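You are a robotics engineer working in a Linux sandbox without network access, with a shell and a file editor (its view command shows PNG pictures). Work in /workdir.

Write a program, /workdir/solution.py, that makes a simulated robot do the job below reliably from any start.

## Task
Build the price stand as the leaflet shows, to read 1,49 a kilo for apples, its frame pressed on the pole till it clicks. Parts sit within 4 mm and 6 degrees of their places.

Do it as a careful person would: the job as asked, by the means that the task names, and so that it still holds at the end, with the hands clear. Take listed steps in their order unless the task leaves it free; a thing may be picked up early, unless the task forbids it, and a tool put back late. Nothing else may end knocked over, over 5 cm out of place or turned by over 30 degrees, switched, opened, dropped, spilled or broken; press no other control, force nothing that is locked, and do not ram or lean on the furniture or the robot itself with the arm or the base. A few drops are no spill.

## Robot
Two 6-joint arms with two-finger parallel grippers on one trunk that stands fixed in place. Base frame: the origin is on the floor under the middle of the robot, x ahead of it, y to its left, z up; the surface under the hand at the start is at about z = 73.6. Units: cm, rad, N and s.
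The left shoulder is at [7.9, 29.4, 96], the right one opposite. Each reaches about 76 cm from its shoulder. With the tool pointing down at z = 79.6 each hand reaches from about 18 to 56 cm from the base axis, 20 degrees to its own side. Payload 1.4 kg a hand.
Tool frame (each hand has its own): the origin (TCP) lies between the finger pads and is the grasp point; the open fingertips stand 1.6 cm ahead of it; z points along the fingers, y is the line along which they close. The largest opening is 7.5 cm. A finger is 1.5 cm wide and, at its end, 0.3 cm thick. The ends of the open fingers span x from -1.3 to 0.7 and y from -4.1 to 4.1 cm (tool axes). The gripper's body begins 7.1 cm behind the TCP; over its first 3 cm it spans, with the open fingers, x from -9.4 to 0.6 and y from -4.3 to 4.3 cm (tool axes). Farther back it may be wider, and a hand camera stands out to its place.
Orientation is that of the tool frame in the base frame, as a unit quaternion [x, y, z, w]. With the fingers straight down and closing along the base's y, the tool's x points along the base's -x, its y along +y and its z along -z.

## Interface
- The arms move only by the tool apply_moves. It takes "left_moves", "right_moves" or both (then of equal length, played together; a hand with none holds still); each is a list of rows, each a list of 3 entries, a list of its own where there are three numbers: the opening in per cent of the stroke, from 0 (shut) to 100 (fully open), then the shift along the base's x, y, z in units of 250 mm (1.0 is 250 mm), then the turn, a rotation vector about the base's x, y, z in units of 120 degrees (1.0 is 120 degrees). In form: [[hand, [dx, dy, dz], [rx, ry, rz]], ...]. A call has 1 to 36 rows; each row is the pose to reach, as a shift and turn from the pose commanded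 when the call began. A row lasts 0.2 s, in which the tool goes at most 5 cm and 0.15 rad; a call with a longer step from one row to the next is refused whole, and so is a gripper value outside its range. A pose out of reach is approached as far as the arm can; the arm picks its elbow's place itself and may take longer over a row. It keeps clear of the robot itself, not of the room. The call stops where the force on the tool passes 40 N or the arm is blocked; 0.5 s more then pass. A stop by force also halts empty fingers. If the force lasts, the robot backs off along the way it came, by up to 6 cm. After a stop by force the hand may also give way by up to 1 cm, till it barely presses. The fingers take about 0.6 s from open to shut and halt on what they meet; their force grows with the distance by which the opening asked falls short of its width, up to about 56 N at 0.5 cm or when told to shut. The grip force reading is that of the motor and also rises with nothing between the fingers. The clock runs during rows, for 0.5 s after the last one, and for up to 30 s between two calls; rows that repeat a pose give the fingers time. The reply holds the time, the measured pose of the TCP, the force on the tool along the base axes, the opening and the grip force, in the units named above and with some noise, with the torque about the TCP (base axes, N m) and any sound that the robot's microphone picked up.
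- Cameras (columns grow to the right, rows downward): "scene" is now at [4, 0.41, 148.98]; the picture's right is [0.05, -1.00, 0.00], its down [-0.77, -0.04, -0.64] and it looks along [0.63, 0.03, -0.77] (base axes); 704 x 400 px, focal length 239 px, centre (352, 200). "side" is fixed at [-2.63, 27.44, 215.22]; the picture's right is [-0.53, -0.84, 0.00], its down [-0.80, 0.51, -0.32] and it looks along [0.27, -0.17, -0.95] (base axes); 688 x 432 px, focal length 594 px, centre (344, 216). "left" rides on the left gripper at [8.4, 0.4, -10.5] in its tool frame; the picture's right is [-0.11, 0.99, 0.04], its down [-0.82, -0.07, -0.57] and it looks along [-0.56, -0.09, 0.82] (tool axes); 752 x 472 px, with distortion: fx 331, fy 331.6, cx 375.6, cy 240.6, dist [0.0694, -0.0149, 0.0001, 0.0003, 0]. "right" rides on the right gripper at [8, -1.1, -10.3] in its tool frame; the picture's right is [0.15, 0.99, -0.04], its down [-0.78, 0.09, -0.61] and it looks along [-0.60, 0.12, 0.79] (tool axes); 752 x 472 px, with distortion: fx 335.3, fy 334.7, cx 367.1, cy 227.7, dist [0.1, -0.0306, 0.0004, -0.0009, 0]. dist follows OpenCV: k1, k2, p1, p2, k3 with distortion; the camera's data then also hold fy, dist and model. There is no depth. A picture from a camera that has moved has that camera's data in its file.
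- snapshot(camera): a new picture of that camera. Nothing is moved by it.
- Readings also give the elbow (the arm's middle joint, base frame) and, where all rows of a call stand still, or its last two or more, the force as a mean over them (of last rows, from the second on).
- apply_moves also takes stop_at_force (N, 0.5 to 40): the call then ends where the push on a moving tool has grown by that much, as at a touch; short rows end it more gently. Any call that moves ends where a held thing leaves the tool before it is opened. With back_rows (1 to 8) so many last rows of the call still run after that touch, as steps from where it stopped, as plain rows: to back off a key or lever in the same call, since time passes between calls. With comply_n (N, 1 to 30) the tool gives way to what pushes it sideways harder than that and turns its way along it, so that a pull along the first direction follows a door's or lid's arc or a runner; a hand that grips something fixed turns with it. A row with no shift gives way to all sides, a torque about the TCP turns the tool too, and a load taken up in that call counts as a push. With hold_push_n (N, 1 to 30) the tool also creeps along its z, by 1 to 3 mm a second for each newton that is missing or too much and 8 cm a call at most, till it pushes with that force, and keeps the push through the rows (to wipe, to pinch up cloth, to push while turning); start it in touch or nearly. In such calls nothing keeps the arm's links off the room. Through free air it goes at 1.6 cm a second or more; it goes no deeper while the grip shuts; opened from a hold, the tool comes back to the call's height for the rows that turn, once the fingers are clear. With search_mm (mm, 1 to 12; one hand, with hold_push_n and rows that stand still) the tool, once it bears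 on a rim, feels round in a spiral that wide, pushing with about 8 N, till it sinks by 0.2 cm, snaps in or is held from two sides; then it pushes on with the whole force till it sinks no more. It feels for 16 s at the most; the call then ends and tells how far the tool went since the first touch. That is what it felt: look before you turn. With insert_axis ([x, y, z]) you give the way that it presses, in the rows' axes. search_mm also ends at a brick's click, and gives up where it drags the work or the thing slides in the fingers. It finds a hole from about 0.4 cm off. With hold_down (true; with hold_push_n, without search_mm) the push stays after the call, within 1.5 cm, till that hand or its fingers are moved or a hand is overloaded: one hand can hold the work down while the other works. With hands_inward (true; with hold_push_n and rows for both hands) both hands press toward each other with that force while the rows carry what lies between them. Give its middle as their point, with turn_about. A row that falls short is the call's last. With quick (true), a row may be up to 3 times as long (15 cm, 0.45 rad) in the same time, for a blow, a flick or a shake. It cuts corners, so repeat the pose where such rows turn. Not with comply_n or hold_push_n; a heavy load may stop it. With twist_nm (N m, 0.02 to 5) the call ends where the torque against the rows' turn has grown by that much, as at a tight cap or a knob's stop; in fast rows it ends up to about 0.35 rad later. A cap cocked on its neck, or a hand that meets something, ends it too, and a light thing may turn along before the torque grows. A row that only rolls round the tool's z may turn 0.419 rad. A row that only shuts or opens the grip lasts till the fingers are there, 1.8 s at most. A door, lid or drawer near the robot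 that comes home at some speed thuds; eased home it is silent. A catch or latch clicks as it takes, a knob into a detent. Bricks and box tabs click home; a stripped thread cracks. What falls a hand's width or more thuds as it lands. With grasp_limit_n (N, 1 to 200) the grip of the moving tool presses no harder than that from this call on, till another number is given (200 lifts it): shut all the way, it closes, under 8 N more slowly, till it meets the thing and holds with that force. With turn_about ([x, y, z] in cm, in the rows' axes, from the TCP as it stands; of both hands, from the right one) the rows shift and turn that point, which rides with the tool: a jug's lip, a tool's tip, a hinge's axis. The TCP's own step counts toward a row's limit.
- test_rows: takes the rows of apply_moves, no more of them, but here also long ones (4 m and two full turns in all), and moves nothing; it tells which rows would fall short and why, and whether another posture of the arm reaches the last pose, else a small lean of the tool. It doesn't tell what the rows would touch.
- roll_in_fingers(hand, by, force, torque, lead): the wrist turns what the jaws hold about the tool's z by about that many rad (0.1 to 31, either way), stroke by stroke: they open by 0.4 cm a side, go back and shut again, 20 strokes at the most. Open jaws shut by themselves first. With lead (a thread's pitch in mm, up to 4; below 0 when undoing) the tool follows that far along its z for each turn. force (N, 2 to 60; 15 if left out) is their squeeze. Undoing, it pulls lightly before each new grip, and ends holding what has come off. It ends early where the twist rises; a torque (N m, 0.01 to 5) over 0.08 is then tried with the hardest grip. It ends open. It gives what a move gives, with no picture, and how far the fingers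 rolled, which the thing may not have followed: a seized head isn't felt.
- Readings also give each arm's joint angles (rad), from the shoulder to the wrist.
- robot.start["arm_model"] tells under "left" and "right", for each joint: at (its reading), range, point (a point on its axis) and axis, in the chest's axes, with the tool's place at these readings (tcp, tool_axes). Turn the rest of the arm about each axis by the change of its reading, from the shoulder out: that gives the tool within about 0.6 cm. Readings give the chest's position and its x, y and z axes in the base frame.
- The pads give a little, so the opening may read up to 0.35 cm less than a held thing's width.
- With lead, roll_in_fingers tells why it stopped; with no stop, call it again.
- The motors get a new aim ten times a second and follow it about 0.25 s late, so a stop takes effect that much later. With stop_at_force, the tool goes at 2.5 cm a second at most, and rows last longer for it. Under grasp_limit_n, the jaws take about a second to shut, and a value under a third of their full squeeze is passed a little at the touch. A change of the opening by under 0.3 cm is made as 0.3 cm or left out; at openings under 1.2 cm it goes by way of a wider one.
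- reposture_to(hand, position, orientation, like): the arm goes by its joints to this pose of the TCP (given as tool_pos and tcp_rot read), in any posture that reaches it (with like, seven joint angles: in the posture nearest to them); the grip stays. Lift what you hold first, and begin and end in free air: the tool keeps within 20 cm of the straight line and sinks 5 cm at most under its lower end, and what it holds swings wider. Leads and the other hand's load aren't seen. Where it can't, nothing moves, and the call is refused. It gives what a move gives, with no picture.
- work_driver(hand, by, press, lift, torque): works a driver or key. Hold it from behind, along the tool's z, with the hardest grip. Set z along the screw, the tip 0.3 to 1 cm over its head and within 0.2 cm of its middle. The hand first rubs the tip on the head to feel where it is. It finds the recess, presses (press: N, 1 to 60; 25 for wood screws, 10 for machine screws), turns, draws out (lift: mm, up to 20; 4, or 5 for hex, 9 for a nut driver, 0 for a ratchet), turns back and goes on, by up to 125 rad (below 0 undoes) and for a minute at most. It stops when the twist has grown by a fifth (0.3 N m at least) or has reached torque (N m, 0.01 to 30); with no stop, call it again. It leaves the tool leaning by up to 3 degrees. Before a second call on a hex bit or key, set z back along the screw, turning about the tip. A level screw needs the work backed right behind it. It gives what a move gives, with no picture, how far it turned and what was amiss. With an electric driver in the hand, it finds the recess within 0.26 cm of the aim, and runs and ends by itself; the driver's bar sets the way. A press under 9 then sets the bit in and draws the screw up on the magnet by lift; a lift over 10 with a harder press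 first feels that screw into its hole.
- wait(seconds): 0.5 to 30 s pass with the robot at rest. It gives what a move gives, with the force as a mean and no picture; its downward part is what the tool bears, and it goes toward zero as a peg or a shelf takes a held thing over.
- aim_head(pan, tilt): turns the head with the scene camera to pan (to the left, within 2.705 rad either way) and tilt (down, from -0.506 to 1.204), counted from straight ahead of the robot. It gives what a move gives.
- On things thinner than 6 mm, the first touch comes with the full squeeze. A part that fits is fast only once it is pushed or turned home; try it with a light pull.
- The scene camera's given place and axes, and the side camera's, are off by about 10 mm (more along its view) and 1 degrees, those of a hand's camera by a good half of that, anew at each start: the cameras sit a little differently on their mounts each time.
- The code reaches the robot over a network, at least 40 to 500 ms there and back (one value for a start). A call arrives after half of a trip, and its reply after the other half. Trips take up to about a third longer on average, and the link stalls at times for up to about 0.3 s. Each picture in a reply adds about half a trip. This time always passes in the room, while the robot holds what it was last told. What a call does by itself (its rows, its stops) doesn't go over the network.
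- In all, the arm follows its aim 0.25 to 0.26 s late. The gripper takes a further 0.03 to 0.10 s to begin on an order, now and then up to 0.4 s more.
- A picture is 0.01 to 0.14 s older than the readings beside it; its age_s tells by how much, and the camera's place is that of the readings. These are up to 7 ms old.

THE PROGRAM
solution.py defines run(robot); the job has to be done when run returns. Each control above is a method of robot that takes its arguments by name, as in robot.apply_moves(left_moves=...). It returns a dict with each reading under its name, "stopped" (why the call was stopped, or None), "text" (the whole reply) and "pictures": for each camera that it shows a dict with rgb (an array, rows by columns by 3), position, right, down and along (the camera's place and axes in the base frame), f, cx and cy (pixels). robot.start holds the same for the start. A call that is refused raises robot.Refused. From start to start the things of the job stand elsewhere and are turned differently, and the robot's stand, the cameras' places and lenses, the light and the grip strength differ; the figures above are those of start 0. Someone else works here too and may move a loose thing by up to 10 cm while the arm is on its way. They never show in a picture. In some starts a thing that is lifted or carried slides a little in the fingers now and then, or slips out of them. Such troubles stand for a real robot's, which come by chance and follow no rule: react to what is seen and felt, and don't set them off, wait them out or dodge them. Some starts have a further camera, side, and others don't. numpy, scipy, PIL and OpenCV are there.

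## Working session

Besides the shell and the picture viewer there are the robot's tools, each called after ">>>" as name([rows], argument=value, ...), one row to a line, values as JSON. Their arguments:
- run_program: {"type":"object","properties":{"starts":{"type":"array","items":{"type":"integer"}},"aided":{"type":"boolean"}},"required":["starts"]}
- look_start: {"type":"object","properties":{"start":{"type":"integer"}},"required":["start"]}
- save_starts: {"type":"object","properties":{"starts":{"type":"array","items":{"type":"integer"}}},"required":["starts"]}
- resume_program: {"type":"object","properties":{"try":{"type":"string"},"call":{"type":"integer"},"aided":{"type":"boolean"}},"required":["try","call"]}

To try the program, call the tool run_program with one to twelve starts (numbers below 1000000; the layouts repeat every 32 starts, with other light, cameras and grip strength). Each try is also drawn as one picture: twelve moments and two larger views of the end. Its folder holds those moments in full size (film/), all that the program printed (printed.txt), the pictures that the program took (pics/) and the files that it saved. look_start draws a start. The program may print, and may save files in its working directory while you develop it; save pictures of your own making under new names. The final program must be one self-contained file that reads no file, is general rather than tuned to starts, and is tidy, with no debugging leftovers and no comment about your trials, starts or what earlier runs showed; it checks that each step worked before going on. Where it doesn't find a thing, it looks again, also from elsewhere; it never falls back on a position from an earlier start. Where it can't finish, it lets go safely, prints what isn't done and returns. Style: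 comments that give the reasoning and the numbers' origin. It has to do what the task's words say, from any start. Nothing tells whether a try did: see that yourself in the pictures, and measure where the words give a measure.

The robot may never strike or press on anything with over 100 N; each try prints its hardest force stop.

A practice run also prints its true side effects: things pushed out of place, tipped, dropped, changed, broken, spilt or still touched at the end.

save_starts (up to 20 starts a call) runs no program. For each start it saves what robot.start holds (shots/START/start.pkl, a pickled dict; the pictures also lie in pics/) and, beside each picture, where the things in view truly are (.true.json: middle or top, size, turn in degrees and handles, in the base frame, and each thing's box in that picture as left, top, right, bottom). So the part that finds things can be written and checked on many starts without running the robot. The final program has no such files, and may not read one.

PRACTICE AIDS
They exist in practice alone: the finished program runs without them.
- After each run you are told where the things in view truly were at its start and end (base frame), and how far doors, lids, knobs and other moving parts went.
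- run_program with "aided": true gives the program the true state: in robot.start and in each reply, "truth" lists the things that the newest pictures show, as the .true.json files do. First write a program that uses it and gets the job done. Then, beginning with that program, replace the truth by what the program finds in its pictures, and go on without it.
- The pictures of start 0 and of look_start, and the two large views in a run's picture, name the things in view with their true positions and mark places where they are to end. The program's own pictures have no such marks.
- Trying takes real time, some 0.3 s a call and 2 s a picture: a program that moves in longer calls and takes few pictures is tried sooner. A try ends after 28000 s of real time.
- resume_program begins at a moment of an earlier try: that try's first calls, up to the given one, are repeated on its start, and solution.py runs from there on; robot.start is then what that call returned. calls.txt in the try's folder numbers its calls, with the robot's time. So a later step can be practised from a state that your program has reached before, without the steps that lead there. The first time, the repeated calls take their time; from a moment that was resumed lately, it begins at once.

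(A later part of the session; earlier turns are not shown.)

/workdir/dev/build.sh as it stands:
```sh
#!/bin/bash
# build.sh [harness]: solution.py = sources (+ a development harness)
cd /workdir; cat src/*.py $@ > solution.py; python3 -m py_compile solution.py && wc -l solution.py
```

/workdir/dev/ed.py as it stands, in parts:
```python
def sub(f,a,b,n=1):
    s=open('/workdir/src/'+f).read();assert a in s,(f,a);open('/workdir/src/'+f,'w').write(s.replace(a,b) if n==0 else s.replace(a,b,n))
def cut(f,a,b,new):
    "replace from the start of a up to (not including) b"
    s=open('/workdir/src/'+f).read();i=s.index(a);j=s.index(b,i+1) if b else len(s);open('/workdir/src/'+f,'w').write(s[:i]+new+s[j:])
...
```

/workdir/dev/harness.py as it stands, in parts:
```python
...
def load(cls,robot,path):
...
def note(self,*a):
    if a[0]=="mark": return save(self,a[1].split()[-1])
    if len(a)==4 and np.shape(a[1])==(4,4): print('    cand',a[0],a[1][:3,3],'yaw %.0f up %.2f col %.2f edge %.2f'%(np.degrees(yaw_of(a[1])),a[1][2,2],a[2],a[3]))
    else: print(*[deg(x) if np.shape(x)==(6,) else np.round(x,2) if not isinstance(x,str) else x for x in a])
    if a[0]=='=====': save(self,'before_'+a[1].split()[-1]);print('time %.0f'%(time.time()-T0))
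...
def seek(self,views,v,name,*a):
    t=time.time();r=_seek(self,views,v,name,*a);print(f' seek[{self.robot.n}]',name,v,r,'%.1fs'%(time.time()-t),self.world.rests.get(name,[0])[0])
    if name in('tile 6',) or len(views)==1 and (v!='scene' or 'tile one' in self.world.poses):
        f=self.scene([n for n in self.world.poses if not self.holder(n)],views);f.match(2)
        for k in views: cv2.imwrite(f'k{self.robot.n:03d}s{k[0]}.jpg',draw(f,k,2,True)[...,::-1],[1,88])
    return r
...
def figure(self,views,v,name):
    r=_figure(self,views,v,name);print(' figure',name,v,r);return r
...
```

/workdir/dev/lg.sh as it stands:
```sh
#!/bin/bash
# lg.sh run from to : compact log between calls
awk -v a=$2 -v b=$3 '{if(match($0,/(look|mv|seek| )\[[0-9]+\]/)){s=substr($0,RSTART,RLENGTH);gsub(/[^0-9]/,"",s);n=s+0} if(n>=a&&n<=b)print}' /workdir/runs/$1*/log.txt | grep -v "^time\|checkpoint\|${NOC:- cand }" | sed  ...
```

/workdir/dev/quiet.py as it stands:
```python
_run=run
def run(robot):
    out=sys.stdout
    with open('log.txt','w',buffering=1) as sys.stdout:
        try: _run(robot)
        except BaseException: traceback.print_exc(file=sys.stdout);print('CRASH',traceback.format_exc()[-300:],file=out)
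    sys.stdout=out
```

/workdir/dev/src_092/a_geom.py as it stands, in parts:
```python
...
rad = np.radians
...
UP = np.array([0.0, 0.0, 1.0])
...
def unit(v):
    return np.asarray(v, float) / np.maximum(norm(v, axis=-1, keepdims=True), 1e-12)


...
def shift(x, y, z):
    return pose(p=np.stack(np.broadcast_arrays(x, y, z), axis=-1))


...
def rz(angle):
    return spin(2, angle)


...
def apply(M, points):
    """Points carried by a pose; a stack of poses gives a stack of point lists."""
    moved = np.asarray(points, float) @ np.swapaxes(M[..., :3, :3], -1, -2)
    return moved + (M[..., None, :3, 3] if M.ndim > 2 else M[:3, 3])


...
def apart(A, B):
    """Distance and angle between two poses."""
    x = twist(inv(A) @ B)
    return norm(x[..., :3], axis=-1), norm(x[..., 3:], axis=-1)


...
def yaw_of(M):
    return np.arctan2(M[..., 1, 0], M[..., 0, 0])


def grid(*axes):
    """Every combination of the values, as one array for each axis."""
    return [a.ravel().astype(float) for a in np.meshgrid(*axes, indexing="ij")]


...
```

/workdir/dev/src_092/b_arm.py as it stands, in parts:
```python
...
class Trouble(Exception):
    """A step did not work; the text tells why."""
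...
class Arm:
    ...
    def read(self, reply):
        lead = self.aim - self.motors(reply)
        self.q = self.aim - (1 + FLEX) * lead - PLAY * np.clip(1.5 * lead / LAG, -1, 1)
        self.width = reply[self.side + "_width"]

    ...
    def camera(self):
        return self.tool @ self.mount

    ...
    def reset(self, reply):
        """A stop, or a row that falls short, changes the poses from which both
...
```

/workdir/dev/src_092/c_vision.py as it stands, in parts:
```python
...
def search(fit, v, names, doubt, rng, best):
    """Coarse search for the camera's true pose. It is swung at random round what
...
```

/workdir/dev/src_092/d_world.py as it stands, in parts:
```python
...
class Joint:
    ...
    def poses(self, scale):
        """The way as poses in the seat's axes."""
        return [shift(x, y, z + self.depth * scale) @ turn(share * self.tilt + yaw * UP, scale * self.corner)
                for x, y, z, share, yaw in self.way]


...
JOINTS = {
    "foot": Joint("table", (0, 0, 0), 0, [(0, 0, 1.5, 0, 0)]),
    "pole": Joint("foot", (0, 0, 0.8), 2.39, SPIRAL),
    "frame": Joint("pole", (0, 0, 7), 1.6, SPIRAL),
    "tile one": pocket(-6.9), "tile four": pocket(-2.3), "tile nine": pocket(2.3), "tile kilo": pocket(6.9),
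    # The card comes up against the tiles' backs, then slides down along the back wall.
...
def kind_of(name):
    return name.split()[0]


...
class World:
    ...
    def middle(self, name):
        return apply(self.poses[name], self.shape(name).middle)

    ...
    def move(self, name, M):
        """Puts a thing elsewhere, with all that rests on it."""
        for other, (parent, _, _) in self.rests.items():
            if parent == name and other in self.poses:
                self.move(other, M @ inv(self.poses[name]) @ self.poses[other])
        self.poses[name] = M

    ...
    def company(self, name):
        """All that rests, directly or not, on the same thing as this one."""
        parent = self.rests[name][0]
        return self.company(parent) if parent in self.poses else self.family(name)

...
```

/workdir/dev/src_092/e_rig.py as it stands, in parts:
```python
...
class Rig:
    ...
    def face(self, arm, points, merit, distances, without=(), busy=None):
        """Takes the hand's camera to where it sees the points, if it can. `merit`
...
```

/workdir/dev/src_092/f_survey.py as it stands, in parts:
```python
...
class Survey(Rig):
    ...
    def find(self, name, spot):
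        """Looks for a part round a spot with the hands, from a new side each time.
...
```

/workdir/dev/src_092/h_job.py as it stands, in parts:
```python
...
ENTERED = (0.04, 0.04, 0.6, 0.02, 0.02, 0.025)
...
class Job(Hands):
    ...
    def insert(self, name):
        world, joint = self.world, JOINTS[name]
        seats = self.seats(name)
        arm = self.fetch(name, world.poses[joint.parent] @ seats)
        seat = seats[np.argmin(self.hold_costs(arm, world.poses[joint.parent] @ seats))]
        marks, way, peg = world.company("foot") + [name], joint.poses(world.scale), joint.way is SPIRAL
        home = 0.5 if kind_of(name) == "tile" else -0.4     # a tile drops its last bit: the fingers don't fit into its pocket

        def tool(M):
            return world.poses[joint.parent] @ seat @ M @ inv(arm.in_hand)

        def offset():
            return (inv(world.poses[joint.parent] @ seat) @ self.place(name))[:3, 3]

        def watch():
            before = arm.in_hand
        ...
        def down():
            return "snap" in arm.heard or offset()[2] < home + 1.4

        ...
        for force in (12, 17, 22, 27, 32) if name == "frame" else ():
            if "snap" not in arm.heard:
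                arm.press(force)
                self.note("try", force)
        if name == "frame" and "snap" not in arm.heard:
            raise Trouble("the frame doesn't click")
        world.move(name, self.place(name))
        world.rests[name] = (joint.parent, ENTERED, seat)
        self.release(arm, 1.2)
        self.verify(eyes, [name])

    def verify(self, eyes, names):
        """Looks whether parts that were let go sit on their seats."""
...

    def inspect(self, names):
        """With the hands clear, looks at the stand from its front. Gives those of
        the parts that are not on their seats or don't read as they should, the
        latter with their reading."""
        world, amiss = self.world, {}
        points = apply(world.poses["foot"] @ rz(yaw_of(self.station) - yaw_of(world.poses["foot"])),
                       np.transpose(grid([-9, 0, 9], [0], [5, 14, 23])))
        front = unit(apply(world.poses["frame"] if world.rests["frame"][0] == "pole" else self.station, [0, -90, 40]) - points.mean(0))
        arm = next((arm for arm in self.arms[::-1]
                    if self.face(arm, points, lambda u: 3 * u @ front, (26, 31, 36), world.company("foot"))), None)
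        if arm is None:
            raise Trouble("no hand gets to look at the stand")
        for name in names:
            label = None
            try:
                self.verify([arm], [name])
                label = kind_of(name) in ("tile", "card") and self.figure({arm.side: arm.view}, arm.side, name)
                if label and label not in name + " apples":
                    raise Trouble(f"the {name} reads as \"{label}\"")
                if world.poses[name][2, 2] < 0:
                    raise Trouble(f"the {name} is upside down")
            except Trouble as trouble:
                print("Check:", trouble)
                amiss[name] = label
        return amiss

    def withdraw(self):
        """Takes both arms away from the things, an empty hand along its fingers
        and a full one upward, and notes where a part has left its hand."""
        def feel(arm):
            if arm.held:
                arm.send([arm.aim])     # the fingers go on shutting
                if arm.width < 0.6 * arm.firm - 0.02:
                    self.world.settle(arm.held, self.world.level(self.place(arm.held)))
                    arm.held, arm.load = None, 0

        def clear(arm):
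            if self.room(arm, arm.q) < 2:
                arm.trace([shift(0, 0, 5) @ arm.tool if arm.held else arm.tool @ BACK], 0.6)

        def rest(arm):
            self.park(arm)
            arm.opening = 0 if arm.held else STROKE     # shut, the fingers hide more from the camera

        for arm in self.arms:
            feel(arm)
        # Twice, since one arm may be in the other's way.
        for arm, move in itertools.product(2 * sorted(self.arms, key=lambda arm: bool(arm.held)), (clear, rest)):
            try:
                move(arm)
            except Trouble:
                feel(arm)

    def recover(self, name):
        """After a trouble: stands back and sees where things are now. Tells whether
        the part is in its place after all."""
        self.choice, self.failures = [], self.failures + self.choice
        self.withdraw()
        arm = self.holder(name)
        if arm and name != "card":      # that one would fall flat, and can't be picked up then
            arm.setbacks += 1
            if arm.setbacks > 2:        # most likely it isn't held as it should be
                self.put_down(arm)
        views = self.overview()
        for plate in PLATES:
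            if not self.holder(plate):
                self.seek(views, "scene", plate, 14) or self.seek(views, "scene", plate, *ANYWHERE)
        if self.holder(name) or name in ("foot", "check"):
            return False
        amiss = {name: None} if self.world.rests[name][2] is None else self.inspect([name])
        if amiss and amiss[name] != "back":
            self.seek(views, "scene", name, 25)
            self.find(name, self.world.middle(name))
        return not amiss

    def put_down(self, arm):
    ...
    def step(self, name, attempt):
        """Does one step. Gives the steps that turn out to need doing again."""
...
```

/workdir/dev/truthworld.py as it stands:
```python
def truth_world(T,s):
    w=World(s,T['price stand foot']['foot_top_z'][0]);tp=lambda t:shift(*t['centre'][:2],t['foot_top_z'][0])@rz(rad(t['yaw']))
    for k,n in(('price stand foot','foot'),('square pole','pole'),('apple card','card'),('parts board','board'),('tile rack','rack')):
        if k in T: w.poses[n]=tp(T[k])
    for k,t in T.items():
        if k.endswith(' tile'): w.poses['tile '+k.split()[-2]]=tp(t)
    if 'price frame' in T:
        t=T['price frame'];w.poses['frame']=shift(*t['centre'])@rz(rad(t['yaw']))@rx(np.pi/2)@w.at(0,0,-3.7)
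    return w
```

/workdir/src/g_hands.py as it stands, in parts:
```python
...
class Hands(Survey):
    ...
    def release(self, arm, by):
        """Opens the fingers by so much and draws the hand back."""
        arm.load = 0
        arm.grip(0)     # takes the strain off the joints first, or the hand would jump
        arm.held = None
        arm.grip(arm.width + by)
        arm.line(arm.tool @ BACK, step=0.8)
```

View /workdir/pics/m.png

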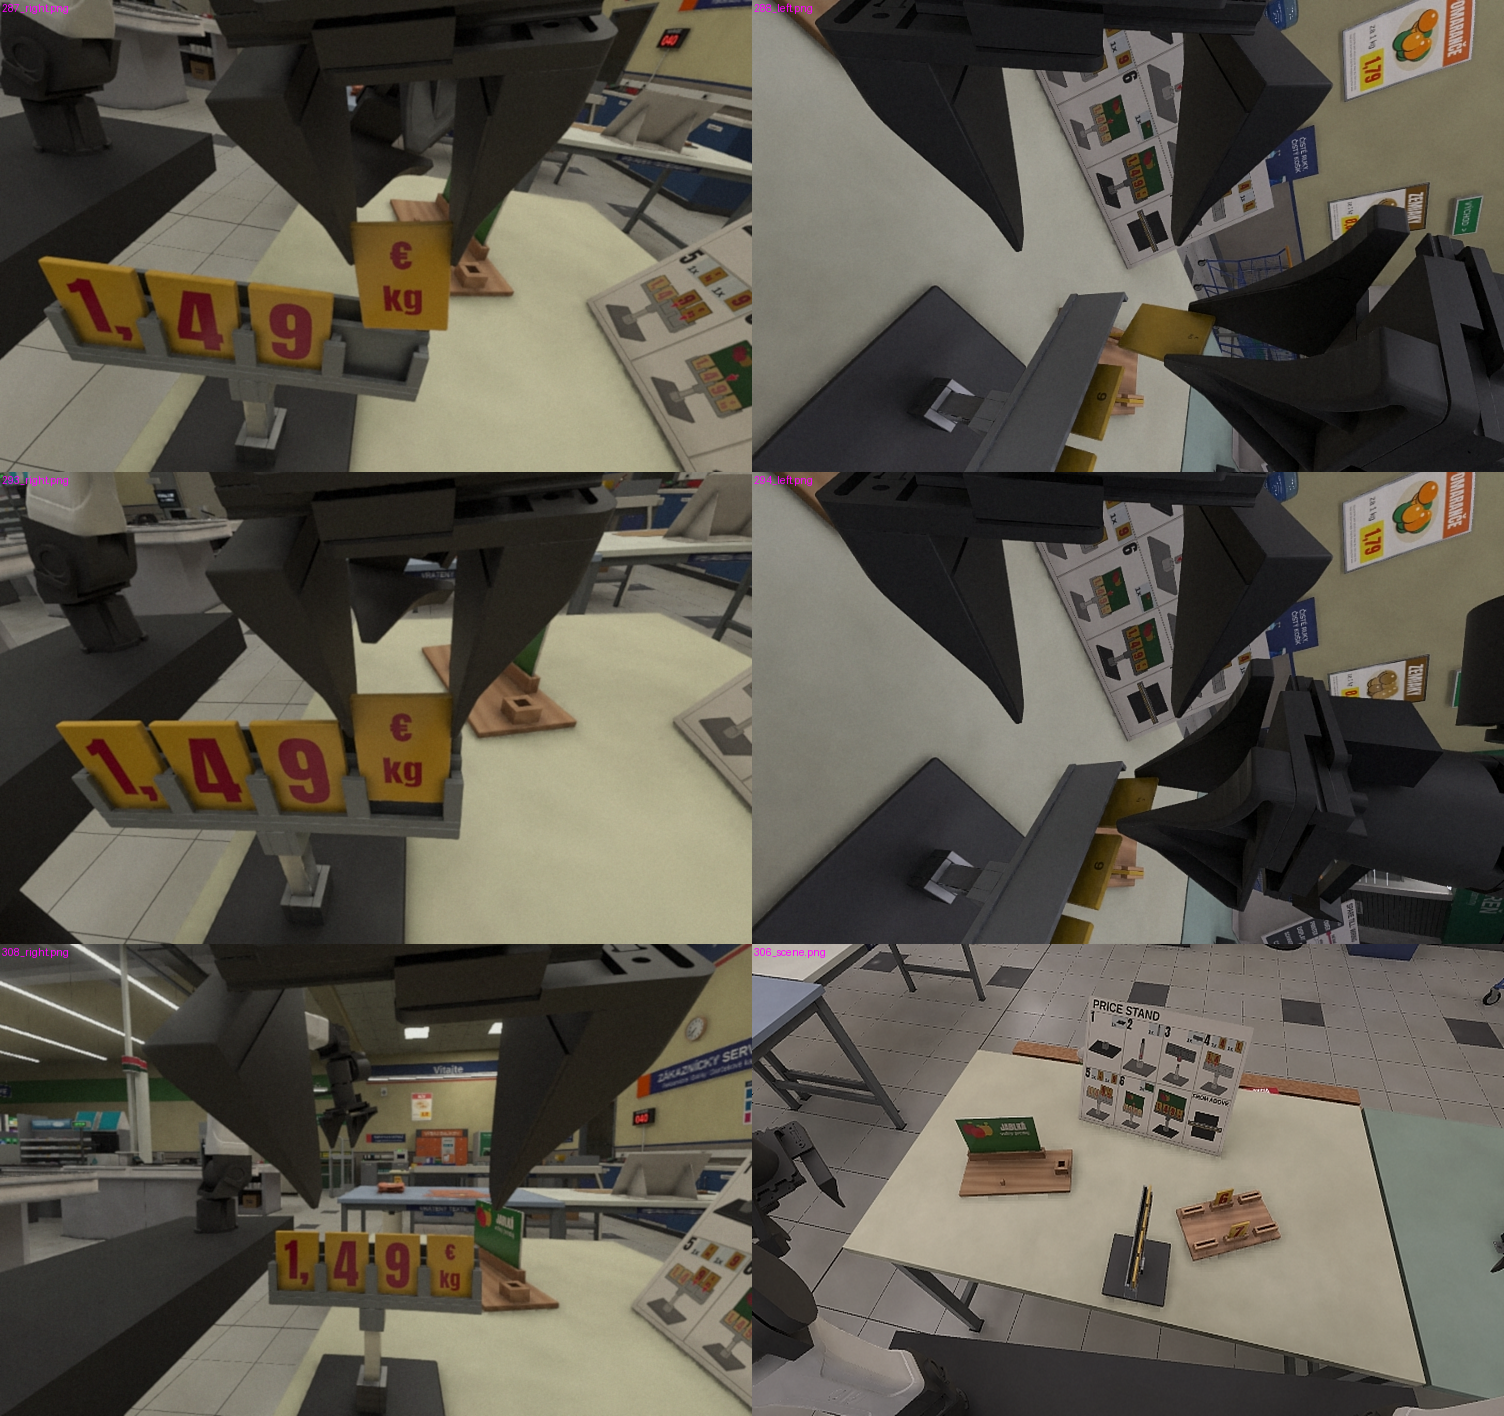

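```bash
cd /workdir && grep -H "Check:\|too high" runs/0[5-9]*/log.txt runs/0[5-9]*/printed.txt 2>/dev/null | cut -c1-150; echo; grep -H "force on the tool" runs/0[6-9]*/log.txt runs/0[6-9]*/printed.txt | grep Trouble | cut -c1-130; echo; python3 - <<'EOF'
import glob,re
n=0;acr=[]
for f in sorted(glob.glob('/workdir/runs/0[6-8]*/log.txt')):
    L=open(f).read().split('\n');cur=None
    for i,l in enumerate(L):
        if l.startswith('====='): cur=l[6:]
        if l.startswith('height') and cur and cur.startswith('tile'):
            g=[x for x in L[i-6:i] if ' grip ' in x]
            if len(g)==2:
                n+=1;w=[float(x.split(' w')[-1]) for x in g]
                if w[0]>3: acr.append((f.split('/')[-2],cur,w,re.search(r'miss (\[.*?\])',g[1])[1],re.search(r'F (\[.*?\])',g[1])[1],l))
print(n,len(acr))
for a in acr[-25:]: print(*a)
EOF
grep -n "JOINTS" -B22 -A12 src/d_world.py | sed -n 1,70p
```

```text
runs/081_start808/printed.txt:Check: the tile one sits 0.4 cm too high
runs/093_start862/printed.txt:Check: the tile kilo sits 1.0 cm too high

runs/067_start562/log.txt:Trouble with the pole: the left arm was stopped (stopped in row 4 (left hand): the force on the tool pas
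runs/093_start862/printed.txt:Trouble with the tile kilo: the right arm was stopped (stopped in row 2 (right hand): the force on t

502 19
066_start518 tile four [4.14, 5.33] [ 0.01 -0.07  0.01] [-0.2, 0.8, -0.1] height 0.05
066_start524 tile kilo [3.99, 5.18] [ 0.52 -0.06  0.03] [0.3, 1.7, 0.4] height 0.01
066_start529 tile one [3.94, 5.13] [ 0.  0. -0.] [1.3, -1.6, 1.1] height -0.06
066_start535 tile kilo [3.78, 4.98] [ 0.04 -0.05  0.02] [0.0, -0.4, 0.5] height -0.13
072_start609 tile four [3.87, 5.07] [-0.   -0.    0.01] [-0.1, 0.9, 0.8] height -0.24
072_start614 tile four [4.16, 5.34] [ 0.05 -0.04  0.08] [-1.4, -0.3, -0.2] height -0.04
073_start646 tile one [4.17, 5.38] [-0.01  0.04 -0.  ] [0.3, -0.6, 0.2] height 0.05
073_start646 tile four [4.14, 5.35] [0.26 0.08 0.11] [-0.4, 0.2, -0.6] height 0.05
074_start670 tile kilo [4.06, 5.25] [ 0.43 -0.01  0.12] [2.7, 1.7, -0.4] height 0.01
076_start678 tile four [4.14, 5.33] [ 0.23 -0.16  0.1 ] [-0.4, -0.8, 0.8] height 0.07
078_start710 tile four [4.14, 5.35] [ 0.01 -0.08  0.01] [-0.5, 0.8, 0.1] height 0.05
078_start721 tile kilo [3.92, 5.12] [0.26 0.14 0.13] [1.0, 0.5, 1.2] height 0.02
078_start734 tile kilo [4.06, 5.26] [0.42 0.   0.14] [0.6, 0.8, 1.2] height 0.0
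085_start843 tile kilo [3.78, 4.96] [ 0.33 -0.16  0.13] [-0.2, 0.1, -1.0] height 0.01
085_start844 tile kilo [3.97, 5.18] [ 0.37 -0.03  0.07] [0.3, -0.7, 0.2] height 0.0
086_start940 tile four [3.98, 5.18] [0.31 0.02 0.04] [-0.8, -0.7, -0.4] height 0.04
086_start940 tile kilo [4.0, 5.19] [ 0.38 -0.02  0.03] [1.1, 0.0, 1.1] height 0.01
086_start972 tile kilo [3.99, 5.19] [ 0.41 -0.21  0.02] [0.4, -0.8, -0.3] height 0.0
088_start875 tile kilo [3.76, 4.96] [ 0.35 -0.31  0.15] [0.5, -0.9, 1.2] height -0.01
67-        self.way, self.corner, self.tilt = way, vec(corner, 0, 0), vec(*tilt, 0)
68-
69-    def poses(self, scale):
70-        """The way as poses in the seat's axes."""
71-        return [shift(x, y, z + self.depth * scale) @ turn(share * self.tilt + yaw * UP, scale * self.corner)
72-                for x, y, z, share, yaw in self.way]
73-
74-
75-def pocket(x):
76-    """A tile comes tilted and off to one side, slides down along the middle wall
77-    till its low corner is in, is drawn sideways against the post and set upright."""
78-    return Joint("frame", (x, -0.515, 2.75), 3.07, corner=-2, tilt=(0.04, -0.2), way=[
79-        (0.75, -0.3, 1.3, 1, -0.04), (0.75, -0.3, -0.15, 1, -0.04), (0.75, 0.6, -0.25, 1, -0.04),
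80-        (0.6, 0.6, -0.65, 1, -0.04), (-0.7, 0.6, -0.7, 1, -0.04), (-0.7, 0.6, -0.65, 0.65, 0.04),
81-        (-0.4, 0.4, -1.2, 0, 0.02), (0, 0.1, -1.6, 0, 0)])
82-
83-
84-# A square peg rubs round on the rim, ever wider and harder, till it drops in.
85-SPIRAL = [(0, 0, 0.6, 0, 0), (0, 0, -0.25, 0, 0),
86-          *[(r * np.cos(15 * np.pi * r), r * np.sin(15 * np.pi * r), -0.1 - r, 0, 0) for r in np.linspace(0.2, 0.6, 19)],
87-          (0, 0, -0.7, 0, 0), (0, 0, -1.2, 0, 0)]
88-# In the leaflet's order.
89:JOINTS = {
90-    "foot": Joint("table", (0, 0, 0), 0, [(0, 0, 1.5, 0, 0)]),
91-    "pole": Joint("foot", (0, 0, 0.8), 2.39, SPIRAL),
92-    "frame": Joint("pole", (0, 0, 7), 1.6, SPIRAL),
93-    "tile one": pocket(-6.9), "tile four": pocket(-2.3), "tile nine": pocket(2.3), "tile kilo": pocket(6.9),
94-    # The card comes up against the tiles' backs, then slides down along the back wall.
95-    "card": Joint("frame", (0, 0.405, 2.75), 4.65, corner=9, tilt=(0, 0.085), way=[
96-        (-0.8, 0.15, 1.8, 1, 0), (-0.8, 0.15, -0.2, 1, 0), (-0.8, -0.8, -0.3, 1, 0), (-0.8, -0.8, -0.9, 1, 0),
97-        (-0.8, 0.6, -0.95, 1, 0), (-0.8, 0.6, -1.4, 1, 0), (0.7, 0.5, -1.45, 1, 0), (0.5, 0.7, -1.7, 0, -0.02),
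98-        (-0.4, 0.7, -1.9, 0, 0.02), (0, 0.2, -2.5, 0, 0)]),
99-}
100-
101-
```

```bash
cd /workdir && python3 - <<'EOF'
exec(open('/workdir/dev/ed.py').read())
sub('h_job.py','''        self.release(arm, 1.2)
''','''        self.release(arm, 0.5 if arm.width > 3 else 1.2)    # on a tile's edge, a finger is only 0.2 cm from the next tile
''')
cut('h_job.py','    def inspect(','    def withdraw(','''    def inspect(self, names, avoid=None):
        """With the hands clear, looks at the stand from its front. Gives those of
        the parts that are not on their seats or don't read as they should, the
        latter with their reading. An edge behind a part can mislead the fit, so
        it has to seem so from two directions, at least 20 degrees apart."""
        world, amiss = self.world, {}
        points = apply(world.poses["foot"] @ rz(yaw_of(self.station) - yaw_of(world.poses["foot"])),
                       np.transpose(grid([-9, 0, 9], [0], [5, 14, 23])))
        front = unit(apply(world.poses["frame"] if world.rests["frame"][0] == "pole" else self.station, [0, -90, 40]) - points.mean(0))

        def merit(direction):
            return 3 * direction @ front - 2 * (avoid is not None and direction @ avoid > np.cos(rad(20)))

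        arm = next((arm for arm in self.arms[::-1] if self.face(arm, points, merit, (26, 31, 36), world.company("foot"))), None)
        if arm is None:
            raise Trouble("no hand gets to look at the stand")
        for name in names:
            label = None
            try:
                self.verify([arm], [name])
                label = kind_of(name) in ("tile", "card") and self.figure({arm.side: arm.view}, arm.side, name)
                if label and label not in name + " apples":
                    raise Trouble(f"the {name} reads as \\"{label}\\"")
                if world.poses[name][2, 2] < 0:
                    raise Trouble(f"the {name} is upside down")
            except Trouble as trouble:
                print("Check:", trouble)
                amiss[name] = label
        return self.inspect(list(amiss), unit(arm.camera[:3, 3] - points.mean(0))) if amiss and avoid is None else amiss

''')
sub('h_job.py','''        amiss = {name: None} if self.world.rests[name][2] is None else self.inspect([name])
        if amiss and amiss[name] != "back":
            self.seek(views, "scene", name, 25)
            self.find(name, self.world.middle(name))
        return not amiss
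''','''        parent, _, seat = self.world.rests[name]
        amiss = {name: None} if seat is None else self.inspect([name])
        try:
            if amiss and amiss[name] != "back":
                self.seek(views, "scene", name, 25)
                self.find(name, self.world.middle(name))
        except Trouble:
            if seat is not None:    # it is nowhere else, so its seat is worth another look
                self.world.move(name, self.world.poses[parent] @ seat)
                self.world.rests[name] = (parent, ENTERED, seat)
            raise
        return not amiss
''')
EOF
sed -n 110,200p src/d_world.py; dev/build.sh dev/harness.py dev/quiet.py
```

```text
class World:
    """Where the things are believed to be, and the room that they leave."""

    def __init__(self, scale, table, poses=(), rests=()):
        self.scale, self.table = scale, table
        self.shapes = {kind: Shape(boxes, self.size(kind)) for kind, boxes in BOXES.items()}
        self.poses = dict(poses)
        self.rests = dict(rests)    # name: (what it rests on, how loosely, its seat there if it has one)

    def size(self, name):
        return 1 if name == "leaflet" else self.scale

    def shape(self, name):
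        return self.shapes[kind_of(name)]

    def at(self, x, y, z):
        """A shift given in the parts' nominal measures."""
        return shift(x * self.scale, y * self.scale, z * self.scale)

    def level(self, M):
        """The nearest pose that stands flat on the table."""
        return shift(*M[:2, 3], self.table) @ rz(yaw_of(M))

    def hull(self, name):
        return np.array(HULLS[kind_of(name)])[:, :6] * self.size(name)

    def middle(self, name):
        return apply(self.poses[name], self.shape(name).middle)

    def over(self, name, points):
        """Which of the points are over a thing's plate."""
        return np.all(abs(apply(inv(self.poses[name]), points)[..., :2]) < self.hull(name)[0, [1, 3]], axis=-1)

    def ground(self, points):
        """The height of the table, or of the plate, under each point."""
        return self.table + sum(self.over(n, points) * self.hull(n)[0, 5] for n in PLATES if n in self.poses)

    def move(self, name, M):
        """Puts a thing elsewhere, with all that rests on it."""
        for other, (parent, _, _) in self.rests.items():
            if parent == name and other in self.poses:
                self.move(other, M @ inv(self.poses[name]) @ self.poses[other])
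        self.poses[name] = M

    def update(self, poses):
        for name in sorted(poses, key=lambda n: -len(self.family(n))):
            self.move(name, poses[name])

    def settle(self, name, M):
        """Notes a thing as resting loosely where it was found."""
        self.move(name, M)
        if name in PLATES or name == "leaflet":
            self.rests[name] = ("table", ON_TABLE if name in PLATES else LYING, None)
            return
        plate = next((n for n in PLATES if n in self.poses and self.over(n, self.middle(name))), "table")
        self.rests[name] = (plate, LYING if lying(M) else STANDING, None)

    def wobbly(self, name):
        """Whether a part stands outside the holders, where a touch topples it."""
        return self.rests[name][1] is STANDING and not any(
            norm(self.poses[name][:3, 3] - apply(self.poses[plate], self.scale * vec(*spot, 1))) < 0.7
            for plate, spot in HOLDERS.values())

    def family(self, name):
        """A thing and all that rests on it."""
        return [name] + [n for other, rest in self.rests.items() if rest[0] == name for n in self.family(other)]

    def company(self, name):
        """All that rests, directly or not, on the same thing as this one."""
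        parent = self.rests[name][0]
        return self.company(parent) if parent in self.poses else self.family(name)

    def balls(self, name, M=np.eye(4), radius=0.2):
        """Small balls along the edges of a thing's hull."""
        points = []
        for box in self.hull(name):
            lo, hi = box[0::2] + radius, np.maximum(box[1::2] - radius, box[0::2] + radius)
            axes = [np.linspace(a, b, int(np.ceil((b - a) / 2.5 - 0.1)) + 1) for a, b in zip(lo, hi)]
            points += list(np.transpose(grid(*axes)))
        return placed(M, np.c_[points, np.full(len(points), radius)])

    def hidden(self, eye, points, without, more=()):
        """Which of the points the things, or more (shape, pose, margin), hide from an eye."""
        hiders = [*more] + [(self.shape(n), M, 0) for n, M in self.poses.items() if n not in without]
        return np.any([shape.hides(apply(inv(M), eye), apply(inv(M), points), m) for shape, M, m in hiders], axis=0)

    def room(self, balls, without=(), only=None):
        """The least gap between the balls and the things, for each set of balls."""
        things = [(self.poses[n], self.hull(n)) for n in only or self.poses if n not in without]
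        points, radii = np.vsplit(np.array(balls.reshape(-1, 4).T, np.float32, order="C"), [3])
        gap = np.full_like(radii, 9)
2648 solution.py
```

>>> run_program(starts=[862,858])

```text
start 862: the program ran to its end; ended at 834 s after 345 calls; force stops 0; side effects: none; picture: runs/094_start862/film.png
truly, at the start (base frame, cm): price stand foot middle [48.9, 5.5, 76.6], turned -101.0 degrees; square pole middle [57.9, 24.0, 80.4], turned 105.0 degrees; figure one tile middle [45.8, -26.8, 78.9], turned -71.0 degrees; figure four tile middle [53.4, -24.1, 78.9], turned -71.0 degrees; figure nine tile middle [40.9, -12.6, 78.9], turned -71.0 degrees; kilo tile middle [48.8, -9.9, 78.9], turned -71.0 degrees; apple card middle [60.5, 39.3, 82.4], turned -82.0 degrees; price frame middle [46.4, 27.9, 76.7], turned -20.0 degrees; figure seven tile middle [43.4, -19.7, 78.9], turned -71.0 degrees; figure six tile middle [51.2, -17.0, 78.9], turned -71.0 degrees; tile rack middle [47.2, -18.4, 76.3], turned -71.0 degrees
truly, at the end (base frame, cm): price stand foot middle [38.4, 3.6, 76.6], turned -95.0 degrees; square pole middle [38.3, 3.6, 80.2], turned 85.0 degrees; figure one tile middle [31.2, 3.7, 88.9], turned -5.0 degrees; figure four tile middle [36.0, 3.2, 88.9], turned -5.0 degrees; figure nine tile middle [40.7, 2.8, 88.9], turned -5.0 degrees; kilo tile middle [45.5, 2.4, 88.9], turned -5.0 degrees; apple card middle [38.4, 3.9, 92.4], turned -5.0 degrees; price frame middle [38.3, 3.6, 86.8], turned -5.0 degrees; parts board middle [54.0, 36.6, 76.7], turned -99.0 degrees; figure seven tile middle [43.5, -19.7, 78.9], turned -71.0 degrees

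start 858: the program ran to its end; ended at 757 s after 308 calls; force stops 0; side effects: none; picture: runs/094_start858/film.png
truly, at the start (base frame, cm): price stand foot middle [34.3, -1.9, 76.4], turned -10.0 degrees; square pole middle [52.3, 16.7, 79.9], turned 71.0 degrees; figure one tile middle [29.5, -28.6, 78.6], turned -94.0 degrees; figure four tile middle [36.8, -29.1, 78.6], turned -94.0 degrees; figure nine tile middle [30.5, -15.0, 78.6], turned -94.0 degrees; kilo tile middle [37.8, -15.5, 78.6], turned -94.0 degrees; apple card middle [58.4, 26.6, 81.7], turned -101.0 degrees; price frame middle [34.3, 20.8, 75.9], turned -35.0 degrees; figure six tile middle [37.3, -22.3, 78.6], turned -94.0 degrees; figure seven tile middle [30.0, -21.8, 78.6], turned -94.0 degrees; tile rack middle [33.6, -22.0, 76.2], turned -94.0 degrees; leaflet middle [65.9, -16.0, 88.2], turned -92.0 degrees; parts board middle [53.7, 24.7, 76.5], turned -101.0 degrees
truly, at the end (base frame, cm): price stand foot middle [34.3, -1.9, 76.4], turned -10.0 degrees; square pole middle [34.3, -2.0, 79.7], turned -10.0 degrees; figure one tile middle [34.9, 4.5, 87.7], turned -100.0 degrees; figure four tile middle [34.2, 0.3, 87.7], turned -100.0 degrees; figure nine tile middle [33.5, -4.0, 87.7], turned -100.0 degrees; kilo tile middle [32.7, -8.3, 87.7], turned -100.0 degrees; apple card middle [34.7, -2.0, 90.8], turned -100.0 degrees; price frame middle [34.3, -2.0, 85.8], turned -100.0 degrees; figure seven tile middle [29.9, -21.7, 78.6], turned -94.0 degrees; figure six tile middle [37.3, -22.3, 78.6], turned -94.0 degrees; tile rack middle [33.6, -22.0, 76.2], turned -94.0 degrees
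```

```bash
cd /workdir && grep -B4 "^height" runs/094_start862/log.txt | grep " grip \|^height" | cut -c1-130 | sed -n 7,21p; grep "Trouble\|Check" runs/094_*/log.txt | cut -c1-150; cat > dev/x_chk.py <<'EOF'
def run(robot):
    g=load(Job,robot,'/workdir/runs/094_start862/state_before_card.pkl')
    for a in g.arms: a.reset(robot.start)
    g.world.move('foot',shift(-3.4,-1.3,0)@g.world.poses['foot'])
    for k in range(1,3):
        try: g.note('=====','tile kilo');g.step('tile kilo',k);break
        except Trouble as t: print('Trouble with the x:',t)
    print('second view',g.inspect(list(JOINTS)[3:7],unit(g.right.camera[:3,3]-g.world.poses['foot'][:3,3]-14*UP)))
    print('calls',g.robot.n)
EOF
dev/build.sh dev/harness.py dev/x_chk.py dev/quiet.py
```

```text
   mv[158] r grip 0.0 miss [ 0.03 -0.02 -0.  ] q [-1 -2  3 -3 -2 -1] F [-0.9, -0.5, -0.5] w0.32
   mv[160] r grip 0.0 miss [-0.01  0.02  0.02] q [ 2  1 -3  3  4  1] F [0.4, 0.6, 0.1] w1.52
height 0.06
   mv[192] r grip 0.0 miss [ 0.08 -0.09  0.03] q [-3  0 -1  1 -3 -5] F [-1.2, -0.6, 0.2] w0.32
   mv[194] r grip 0.0 miss [-0.01  0.   -0.01] q [ 0  0  1 -1  0  0] F [-1.4, -0.8, -0.5] w1.52
height 0.03
   mv[228] r grip 0.0 miss [-0.06  0.05 -0.08] q [ 1 -2  6 -6 -1  0] F [0.0, 0.5, -0.2] w0.32
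   mv[230] r grip 0.0 miss [ 0.05 -0.06 -0.01] q [-2 -1  1 -1  0 -1] F [0.5, 0.3, -0.5] w1.52
height 0.03
   mv[263] r grip 0.0 miss [-0.1   0.07 -0.06] q [ 2 -2  6 -4  0 -2] F [0.3, 0.4, -1.2] w4.06
   mv[265] r grip 0.0 miss [0.39 0.02 0.15] q [ -2  -1  -2 -12   9   1] F [1.0, -0.7, -0.5] w4.56
height 0.02
   mv[329] r grip 0.0 miss [ 0.03  0.02 -0.01] q [-1  0  1 -4 -2 -3] F [-2.2, 0.2, 2.0] w0.34
   mv[331] r grip 0.0 miss [ 0.01 -0.   -0.  ] q [0 0 0 0 0 0] F [-1.0, -1.3, -0.6] w1.54
height -0.01
2657 solution.py
```

>>> resume_program(try="093_start862", call=267)

```text
start 862: the program ran to its end; ended at 730 s after 11 calls; force stops 1, the hardest at 40 N; side effects: none; picture: runs/095_start862/film.png
truly, at the start (base frame, cm): price stand foot middle [48.9, 5.5, 76.6], turned -101.0 degrees; square pole middle [57.9, 24.0, 80.4], turned 105.0 degrees; figure one tile middle [45.8, -26.8, 78.9], turned -71.0 degrees; figure four tile middle [53.4, -24.1, 78.9], turned -71.0 degrees; figure nine tile middle [40.9, -12.6, 78.9], turned -71.0 degrees; kilo tile middle [48.8, -9.9, 78.9], turned -71.0 degrees; apple card middle [60.5, 39.3, 82.4], turned -82.0 degrees; price frame middle [46.4, 27.9, 76.7], turned -20.0 degrees; figure seven tile middle [43.4, -19.7, 78.9], turned -71.0 degrees; figure six tile middle [51.2, -17.0, 78.9], turned -71.0 degrees; tile rack middle [47.2, -18.4, 76.3], turned -71.0 degrees
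truly, at the end (base frame, cm): price stand foot middle [35.0, 2.3, 76.6], turned 175.0 degrees; square pole middle [35.1, 2.3, 80.2], turned -5.0 degrees; figure one tile middle [27.9, 2.5, 88.9], turned -6.0 degrees; figure four tile middle [32.6, 2.0, 88.9], turned -6.0 degrees; figure nine tile middle [37.4, 1.4, 88.9], turned -6.0 degrees; kilo tile middle [42.1, 1.0, 88.9], turned -6.0 degrees; apple card middle [60.5, 39.3, 82.4], turned -82.0 degrees; price frame middle [35.1, 2.3, 86.8], turned -6.0 degrees; figure seven tile middle [43.5, -19.7, 78.9], turned -71.0 degrees; figure six tile middle [51.3, -16.9, 78.9], turned -71.0 degrees; tile rack middle [47.3, -18.3, 76.3], turned -71.0 degrees; parts board middle [56.3, 35.6, 76.7], turned -82.0 degrees
```

```bash
cd /workdir && dev/lg.sh 095_start862 0 999 260; ls runs/095_start862/k*
```

```text
===== tile kilo
 seek[273] foot scene True 1.2s table
 seek[273] board scene True 0.9s table
 seek[273] rack scene True 1.1s table
 mv[274] r travel 40.5 miss [0.0 -0.1 -0.0] F [2.7, -1.4, 0.9]
 look[275] r S[0.6] foot:0.8 pole:0.5 frame:0.6 nine:0.8 one:0.6 kilo:0.7 four:0.7 dr[0.0 -0.2 0.1 0.2 -0.1 -0.0] d_tile kilo[-0.1 -0.1 -0.0 0.3 -0.2 -0.8]
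height -0.03
 figure tile kilo right kilo
 mv[276] r travel 10.4 miss [-0.1 -0.0 -0.0] F [-2.1, -1.6, -2.7]
 look[277] r S[0.6] foot:0.9 pole:0.6 frame:0.7 nine:0.7 one:0.6 kilo:0.7 four:0.7 dr[0.1 -0.1 0.0 0.1 0.7 0.2] d_tile one[-0.0 0.0 -0. -0.5 -0.0 0.1]
height 0.01
 figure tile one right one
 look[278] r S[0.6] foot:0.9 pole:0.6 frame:0.6 nine:0.7 one:0.6 kilo:0.7 four:0.7 dr[0. -0. 0.0 -0.0 0.0 0.0] d_tile four[-0.0 0.0 0.0 0.1 -0.2 -0.2]
height 0.01
 figure tile four right four
 look[279] r S[0.7] foot:0.9 pole:0.6 frame:0.6 nine:0.7 one:0.6 kilo:0.7 four:0.7 dr[0. -0. 0. -0.0 -0. 0.0] d_tile nine[0. -0. -0.0 0.0 -0.0 0.0]
height -0.06
 figure tile nine right nine
 look[280] r S[0.7] foot:0.9 pole:0.7 frame:0.7 nine:0.7 one:0.6 kilo:0.7 four:0.7 dr[-0. -0. -0. 0. -0. -0.] d_tile kilo[-0. 0.0 0. -0.2 -0.5 0.3]
height 0.01
 figure tile kilo right kilo
second view {}
calls 280
runs/095_start862/k273ss.jpg
runs/095_start862/k275r.jpg
runs/095_start862/k277r.jpg
runs/095_start862/k278r.jpg
runs/095_start862/k279r.jpg
runs/095_start862/k280r.jpg
```

```bash
cd /workdir && python3 - <<'EOF'
exec(open('/workdir/dev/ed.py').read())
sub('h_job.py','''        home = 0.5 if kind_of(name) == "tile" else -0.4     # a tile drops its last bit: the fingers don't fit into its pocket
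''','''        # A tile drops its last bit: the fingers don't fit into its pocket, and on its
        # edges only their very tips fit into the 6 mm between it and the next tile.
        home, opening = (-0.4, 1.2) if kind_of(name) != "tile" else (1.4, 0.5) if arm.width > 3 else (0.5, 1.2)
''')
sub('h_job.py','''offset()[2] < home + 1.4''','''offset()[2] < min(home + 1.4, 2.1)''')
sub('h_job.py','''        self.release(arm, 0.5 if arm.width > 3 else 1.2)    # on a tile's edge, a finger is only 0.2 cm from the next tile
''','''        self.release(arm, opening)
''')
EOF
dev/build.sh dev/harness.py dev/quiet.py
```

```text
2650 solution.py
```

>>> run_program(starts=[894,1100,870,926,1132,902])

```text
start 894: the program ran to its end; ended at 847 s after 354 calls; force stops 0; side effects: none; picture: runs/096_start894/film.png
truly, at the start (base frame, cm): price stand foot middle [48.9, 5.4, 76.6], turned -101.0 degrees; square pole middle [57.9, 24.0, 80.4], turned 105.0 degrees; figure one tile middle [45.8, -26.8, 78.9], turned -71.0 degrees; figure four tile middle [53.4, -24.1, 78.9], turned -71.0 degrees; figure nine tile middle [40.9, -12.7, 78.9], turned -71.0 degrees; kilo tile middle [48.8, -9.9, 78.9], turned -71.0 degrees; apple card middle [60.5, 39.3, 82.4], turned -82.0 degrees; price frame middle [46.4, 27.8, 76.7], turned -20.0 degrees; figure seven tile middle [43.4, -19.7, 78.9], turned -71.0 degrees; tile rack middle [47.2, -18.4, 76.3], turned -71.0 degrees; figure six tile middle [51.2, -17.0, 78.9], turned -71.0 degrees; parts board middle [56.3, 35.6, 76.7], turned -82.0 degrees
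truly, at the end (base frame, cm): price stand foot middle [36.1, 3.6, 76.6], turned -95.0 degrees; square pole middle [36.0, 3.6, 80.2], turned 85.0 degrees; figure one tile middle [28.9, 3.8, 88.9], turned -6.0 degrees; figure four tile middle [33.6, 3.3, 88.9], turned -6.0 degrees; figure nine tile middle [38.3, 2.8, 88.9], turned -6.0 degrees; kilo tile middle [43.1, 2.3, 88.9], turned -6.0 degrees; apple card middle [36.1, 3.9, 92.4], turned -6.0 degrees; price frame middle [36.0, 3.6, 86.8], turned -6.0 degrees; figure seven tile middle [43.3, -19.7, 78.9], turned -71.0 degrees; parts board middle [55.7, 36.3, 76.7], turned -97.0 degrees

start 1100: the program ran to its end; ended at 770 s after 325 calls; force stops 0; side effects: none; picture: runs/096_start1100/film.png
truly, at the start (base frame, cm): price stand foot middle [45.6, -2.8, 75.2], turned -3.0 degrees; square pole middle [51.3, 16.9, 78.9], turned -84.0 degrees; figure one tile middle [52.9, -36.3, 77.5], turned -79.0 degrees; figure four tile middle [60.9, -34.7, 77.5], turned -79.0 degrees; figure nine tile middle [50.1, -21.9, 77.5], turned -79.0 degrees; kilo tile middle [58.4, -20.3, 77.5], turned -79.0 degrees; apple card middle [56.1, 31.4, 80.9], turned -91.0 degrees; price frame middle [65.5, 22.9, 74.7], turned 92.0 degrees; parts board middle [51.5, 28.4, 75.3], turned -91.0 degrees; figure seven tile middle [51.5, -29.1, 77.5], turned -79.0 degrees
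truly, at the end (base frame, cm): price stand foot middle [34.1, 2.5, 75.2], turned -95.0 degrees; square pole middle [34.1, 2.5, 78.7], turned -96.0 degrees; figure one tile middle [27.1, 2.7, 87.3], turned -6.0 degrees; figure four tile middle [31.7, 2.2, 87.3], turned -6.0 degrees; figure nine tile middle [36.4, 1.7, 87.3], turned -6.0 degrees; kilo tile middle [41.1, 1.2, 87.3], turned -6.0 degrees; apple card middle [34.2, 2.8, 90.7], turned -6.0 degrees; price frame middle [34.1, 2.5, 85.3], turned -6.0 degrees; figure seven tile middle [51.2, -29.1, 77.5], turned -79.0 degrees; parts board middle [51.5, 28.4, 75.3], turned -91.0 degrees

start 870: the program ran to its end; ended at 831 s after 331 calls; force stops 0; side effects: none; picture: runs/096_start870/film.png
truly, at the start (base frame, cm): price stand foot middle [57.3, 9.1, 74.8], turned 59.0 degrees; square pole middle [53.9, 24.1, 78.7], turned -1.0 degrees; figure one tile middle [34.9, -20.4, 77.2], turned -106.0 degrees; figure four tile middle [42.7, -22.6, 77.2], turned -106.0 degrees; figure nine tile middle [38.7, -5.7, 77.2], turned -106.0 degrees; kilo tile middle [47.2, -8.0, 77.2], turned -106.0 degrees; apple card middle [58.3, 37.1, 80.7], turned -85.0 degrees; price frame middle [42.3, 10.8, 74.2], turned -68.0 degrees; figure seven tile middle [36.7, -13.0, 77.2], turned -106.0 degrees; figure six tile middle [45.1, -15.4, 77.2], turned -106.0 degrees; tile rack middle [40.9, -14.2, 74.6], turned -106.0 degrees; parts board middle [53.8, 33.5, 74.9], turned -85.0 degrees
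truly, at the end (base frame, cm): price stand foot middle [34.4, 30.0, 74.8], turned 25.0 degrees; square pole middle [34.4, 30.0, 78.5], turned -65.0 degrees; figure one tile middle [30.8, 36.4, 87.4], turned -65.0 degrees; figure four tile middle [32.9, 32.0, 87.4], turned -65.0 degrees; figure nine tile middle [35.0, 27.6, 87.4], turned -65.0 degrees; kilo tile middle [37.0, 23.2, 87.4], turned -66.0 degrees; apple card middle [34.7, 30.2, 90.9], turned -65.0 degrees; price frame middle [34.4, 30.0, 85.3], turned -65.0 degrees

start 926: the program ran to its end; ended at 1062 s after 366 calls; force stops 0; side effects: none; picture: runs/096_start926/film.png
truly, at the start (base frame, cm): price stand foot middle [48.9, 5.4, 76.6], turned -101.0 degrees; square pole middle [57.9, 24.0, 80.4], turned 105.0 degrees; figure one tile middle [45.8, -26.8, 78.9], turned -71.0 degrees; figure four tile middle [53.4, -24.1, 78.9], turned -71.0 degrees; figure nine tile middle [40.9, -12.7, 78.9], turned -71.0 degrees; kilo tile middle [48.8, -9.9, 78.9], turned -71.0 degrees; apple card middle [60.5, 39.3, 82.4], turned -82.0 degrees; price frame middle [46.4, 27.8, 76.7], turned -20.0 degrees; figure seven tile middle [43.4, -19.7, 78.9], turned -71.0 degrees; tile rack middle [47.2, -18.4, 76.3], turned -71.0 degrees; parts board middle [56.3, 35.6, 76.7], turned -82.0 degrees; figure six tile middle [51.2, -17.0, 78.9], turned -71.0 degrees
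truly, at the end (base frame, cm): price stand foot middle [31.7, -26.8, 76.6], turned -4.0 degrees; square pole middle [31.7, -26.8, 80.2], turned -4.0 degrees; figure one tile middle [24.5, -26.8, 88.9], turned -5.0 degrees; figure four tile middle [29.3, -27.2, 88.9], turned -5.0 degrees; figure nine tile middle [34.0, -27.6, 88.9], turned -5.0 degrees; kilo tile middle [38.8, -28.1, 88.9], turned -5.0 degrees; apple card middle [31.8, -26.6, 92.4], turned -5.0 degrees; price frame middle [31.7, -26.8, 86.8], turned -5.0 degrees; parts board middle [53.9, 36.5, 76.7], turned -99.0 degrees; figure seven tile middle [43.3, -19.8, 78.9], turned -71.0 degrees

start 1132: the program ran to its end; ended at 856 s after 333 calls; force stops 0; side effects: none; picture: runs/096_start1132/film.png
truly, at the start (base frame, cm): price stand foot middle [45.6, -2.8, 75.2], turned -3.0 degrees; square pole middle [51.3, 16.9, 78.9], turned -84.0 degrees; figure one tile middle [52.9, -36.3, 77.5], turned -79.0 degrees; figure four tile middle [60.9, -34.7, 77.5], turned -79.0 degrees; figure nine tile middle [50.1, -21.9, 77.5], turned -79.0 degrees; kilo tile middle [58.4, -20.3, 77.5], turned -79.0 degrees; apple card middle [56.1, 31.4, 80.9], turned -91.0 degrees; price frame middle [65.5, 22.9, 74.7], turned 92.0 degrees; parts board middle [51.5, 28.4, 75.3], turned -91.0 degrees; figure seven tile middle [51.5, -29.1, 77.5], turned -79.0 degrees; tile rack middle [55.6, -28.3, 75.0], turned -79.0 degrees
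truly, at the end (base frame, cm): price stand foot middle [33.2, -1.0, 75.2], turned 85.0 degrees; square pole middle [33.2, -1.0, 78.7], turned -95.0 degrees; figure one tile middle [26.2, -0.9, 87.3], turned -5.0 degrees; figure four tile middle [30.8, -1.3, 87.3], turned -5.0 degrees; figure nine tile middle [35.5, -1.8, 87.3], turned -5.0 degrees; kilo tile middle [40.2, -2.2, 87.3], turned -5.0 degrees; apple card middle [33.3, -0.8, 90.7], turned -5.0 degrees; price frame middle [33.2, -1.0, 85.3], turned -5.0 degrees; figure seven tile middle [50.9, -29.2, 77.5], turned -78.0 degrees; parts board middle [51.5, 28.4, 75.3], turned -91.0 degrees

start 902: the program ran to its end; ended at 949 s after 371 calls; force stops 0; side effects: none; picture: runs/096_start902/film.png
truly, at the start (base frame, cm): price stand foot middle [57.3, 9.1, 74.8], turned 59.0 degrees; square pole middle [53.9, 24.1, 78.7], turned -1.0 degrees; figure one tile middle [34.9, -20.4, 77.2], turned -106.0 degrees; figure four tile middle [42.7, -22.6, 77.2], turned -106.0 degrees; figure nine tile middle [38.7, -5.7, 77.2], turned -106.0 degrees; kilo tile middle [47.2, -8.0, 77.2], turned -106.0 degrees; apple card middle [58.3, 37.1, 80.7], turned -85.0 degrees; price frame middle [42.3, 10.8, 74.2], turned -68.0 degrees; figure seven tile middle [36.7, -13.0, 77.2], turned -106.0 degrees; figure six tile middle [45.1, -15.4, 77.2], turned -106.0 degrees; tile rack middle [40.9, -14.2, 74.6], turned -106.0 degrees; parts board middle [53.8, 33.5, 74.9], turned -85.0 degrees
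truly, at the end (base frame, cm): price stand foot middle [32.4, 28.0, 74.8], turned 25.0 degrees; square pole middle [32.4, 28.1, 78.5], turned -64.0 degrees; figure one tile middle [28.8, 34.4, 87.4], turned -64.0 degrees; figure four tile middle [30.9, 30.0, 87.4], turned -65.0 degrees; figure nine tile middle [32.9, 25.6, 87.4], turned -65.0 degrees; kilo tile middle [35.0, 21.2, 87.4], turned -65.0 degrees; apple card middle [32.6, 28.1, 90.9], turned -65.0 degrees; price frame middle [32.4, 28.1, 85.3], turned -65.0 degrees
```

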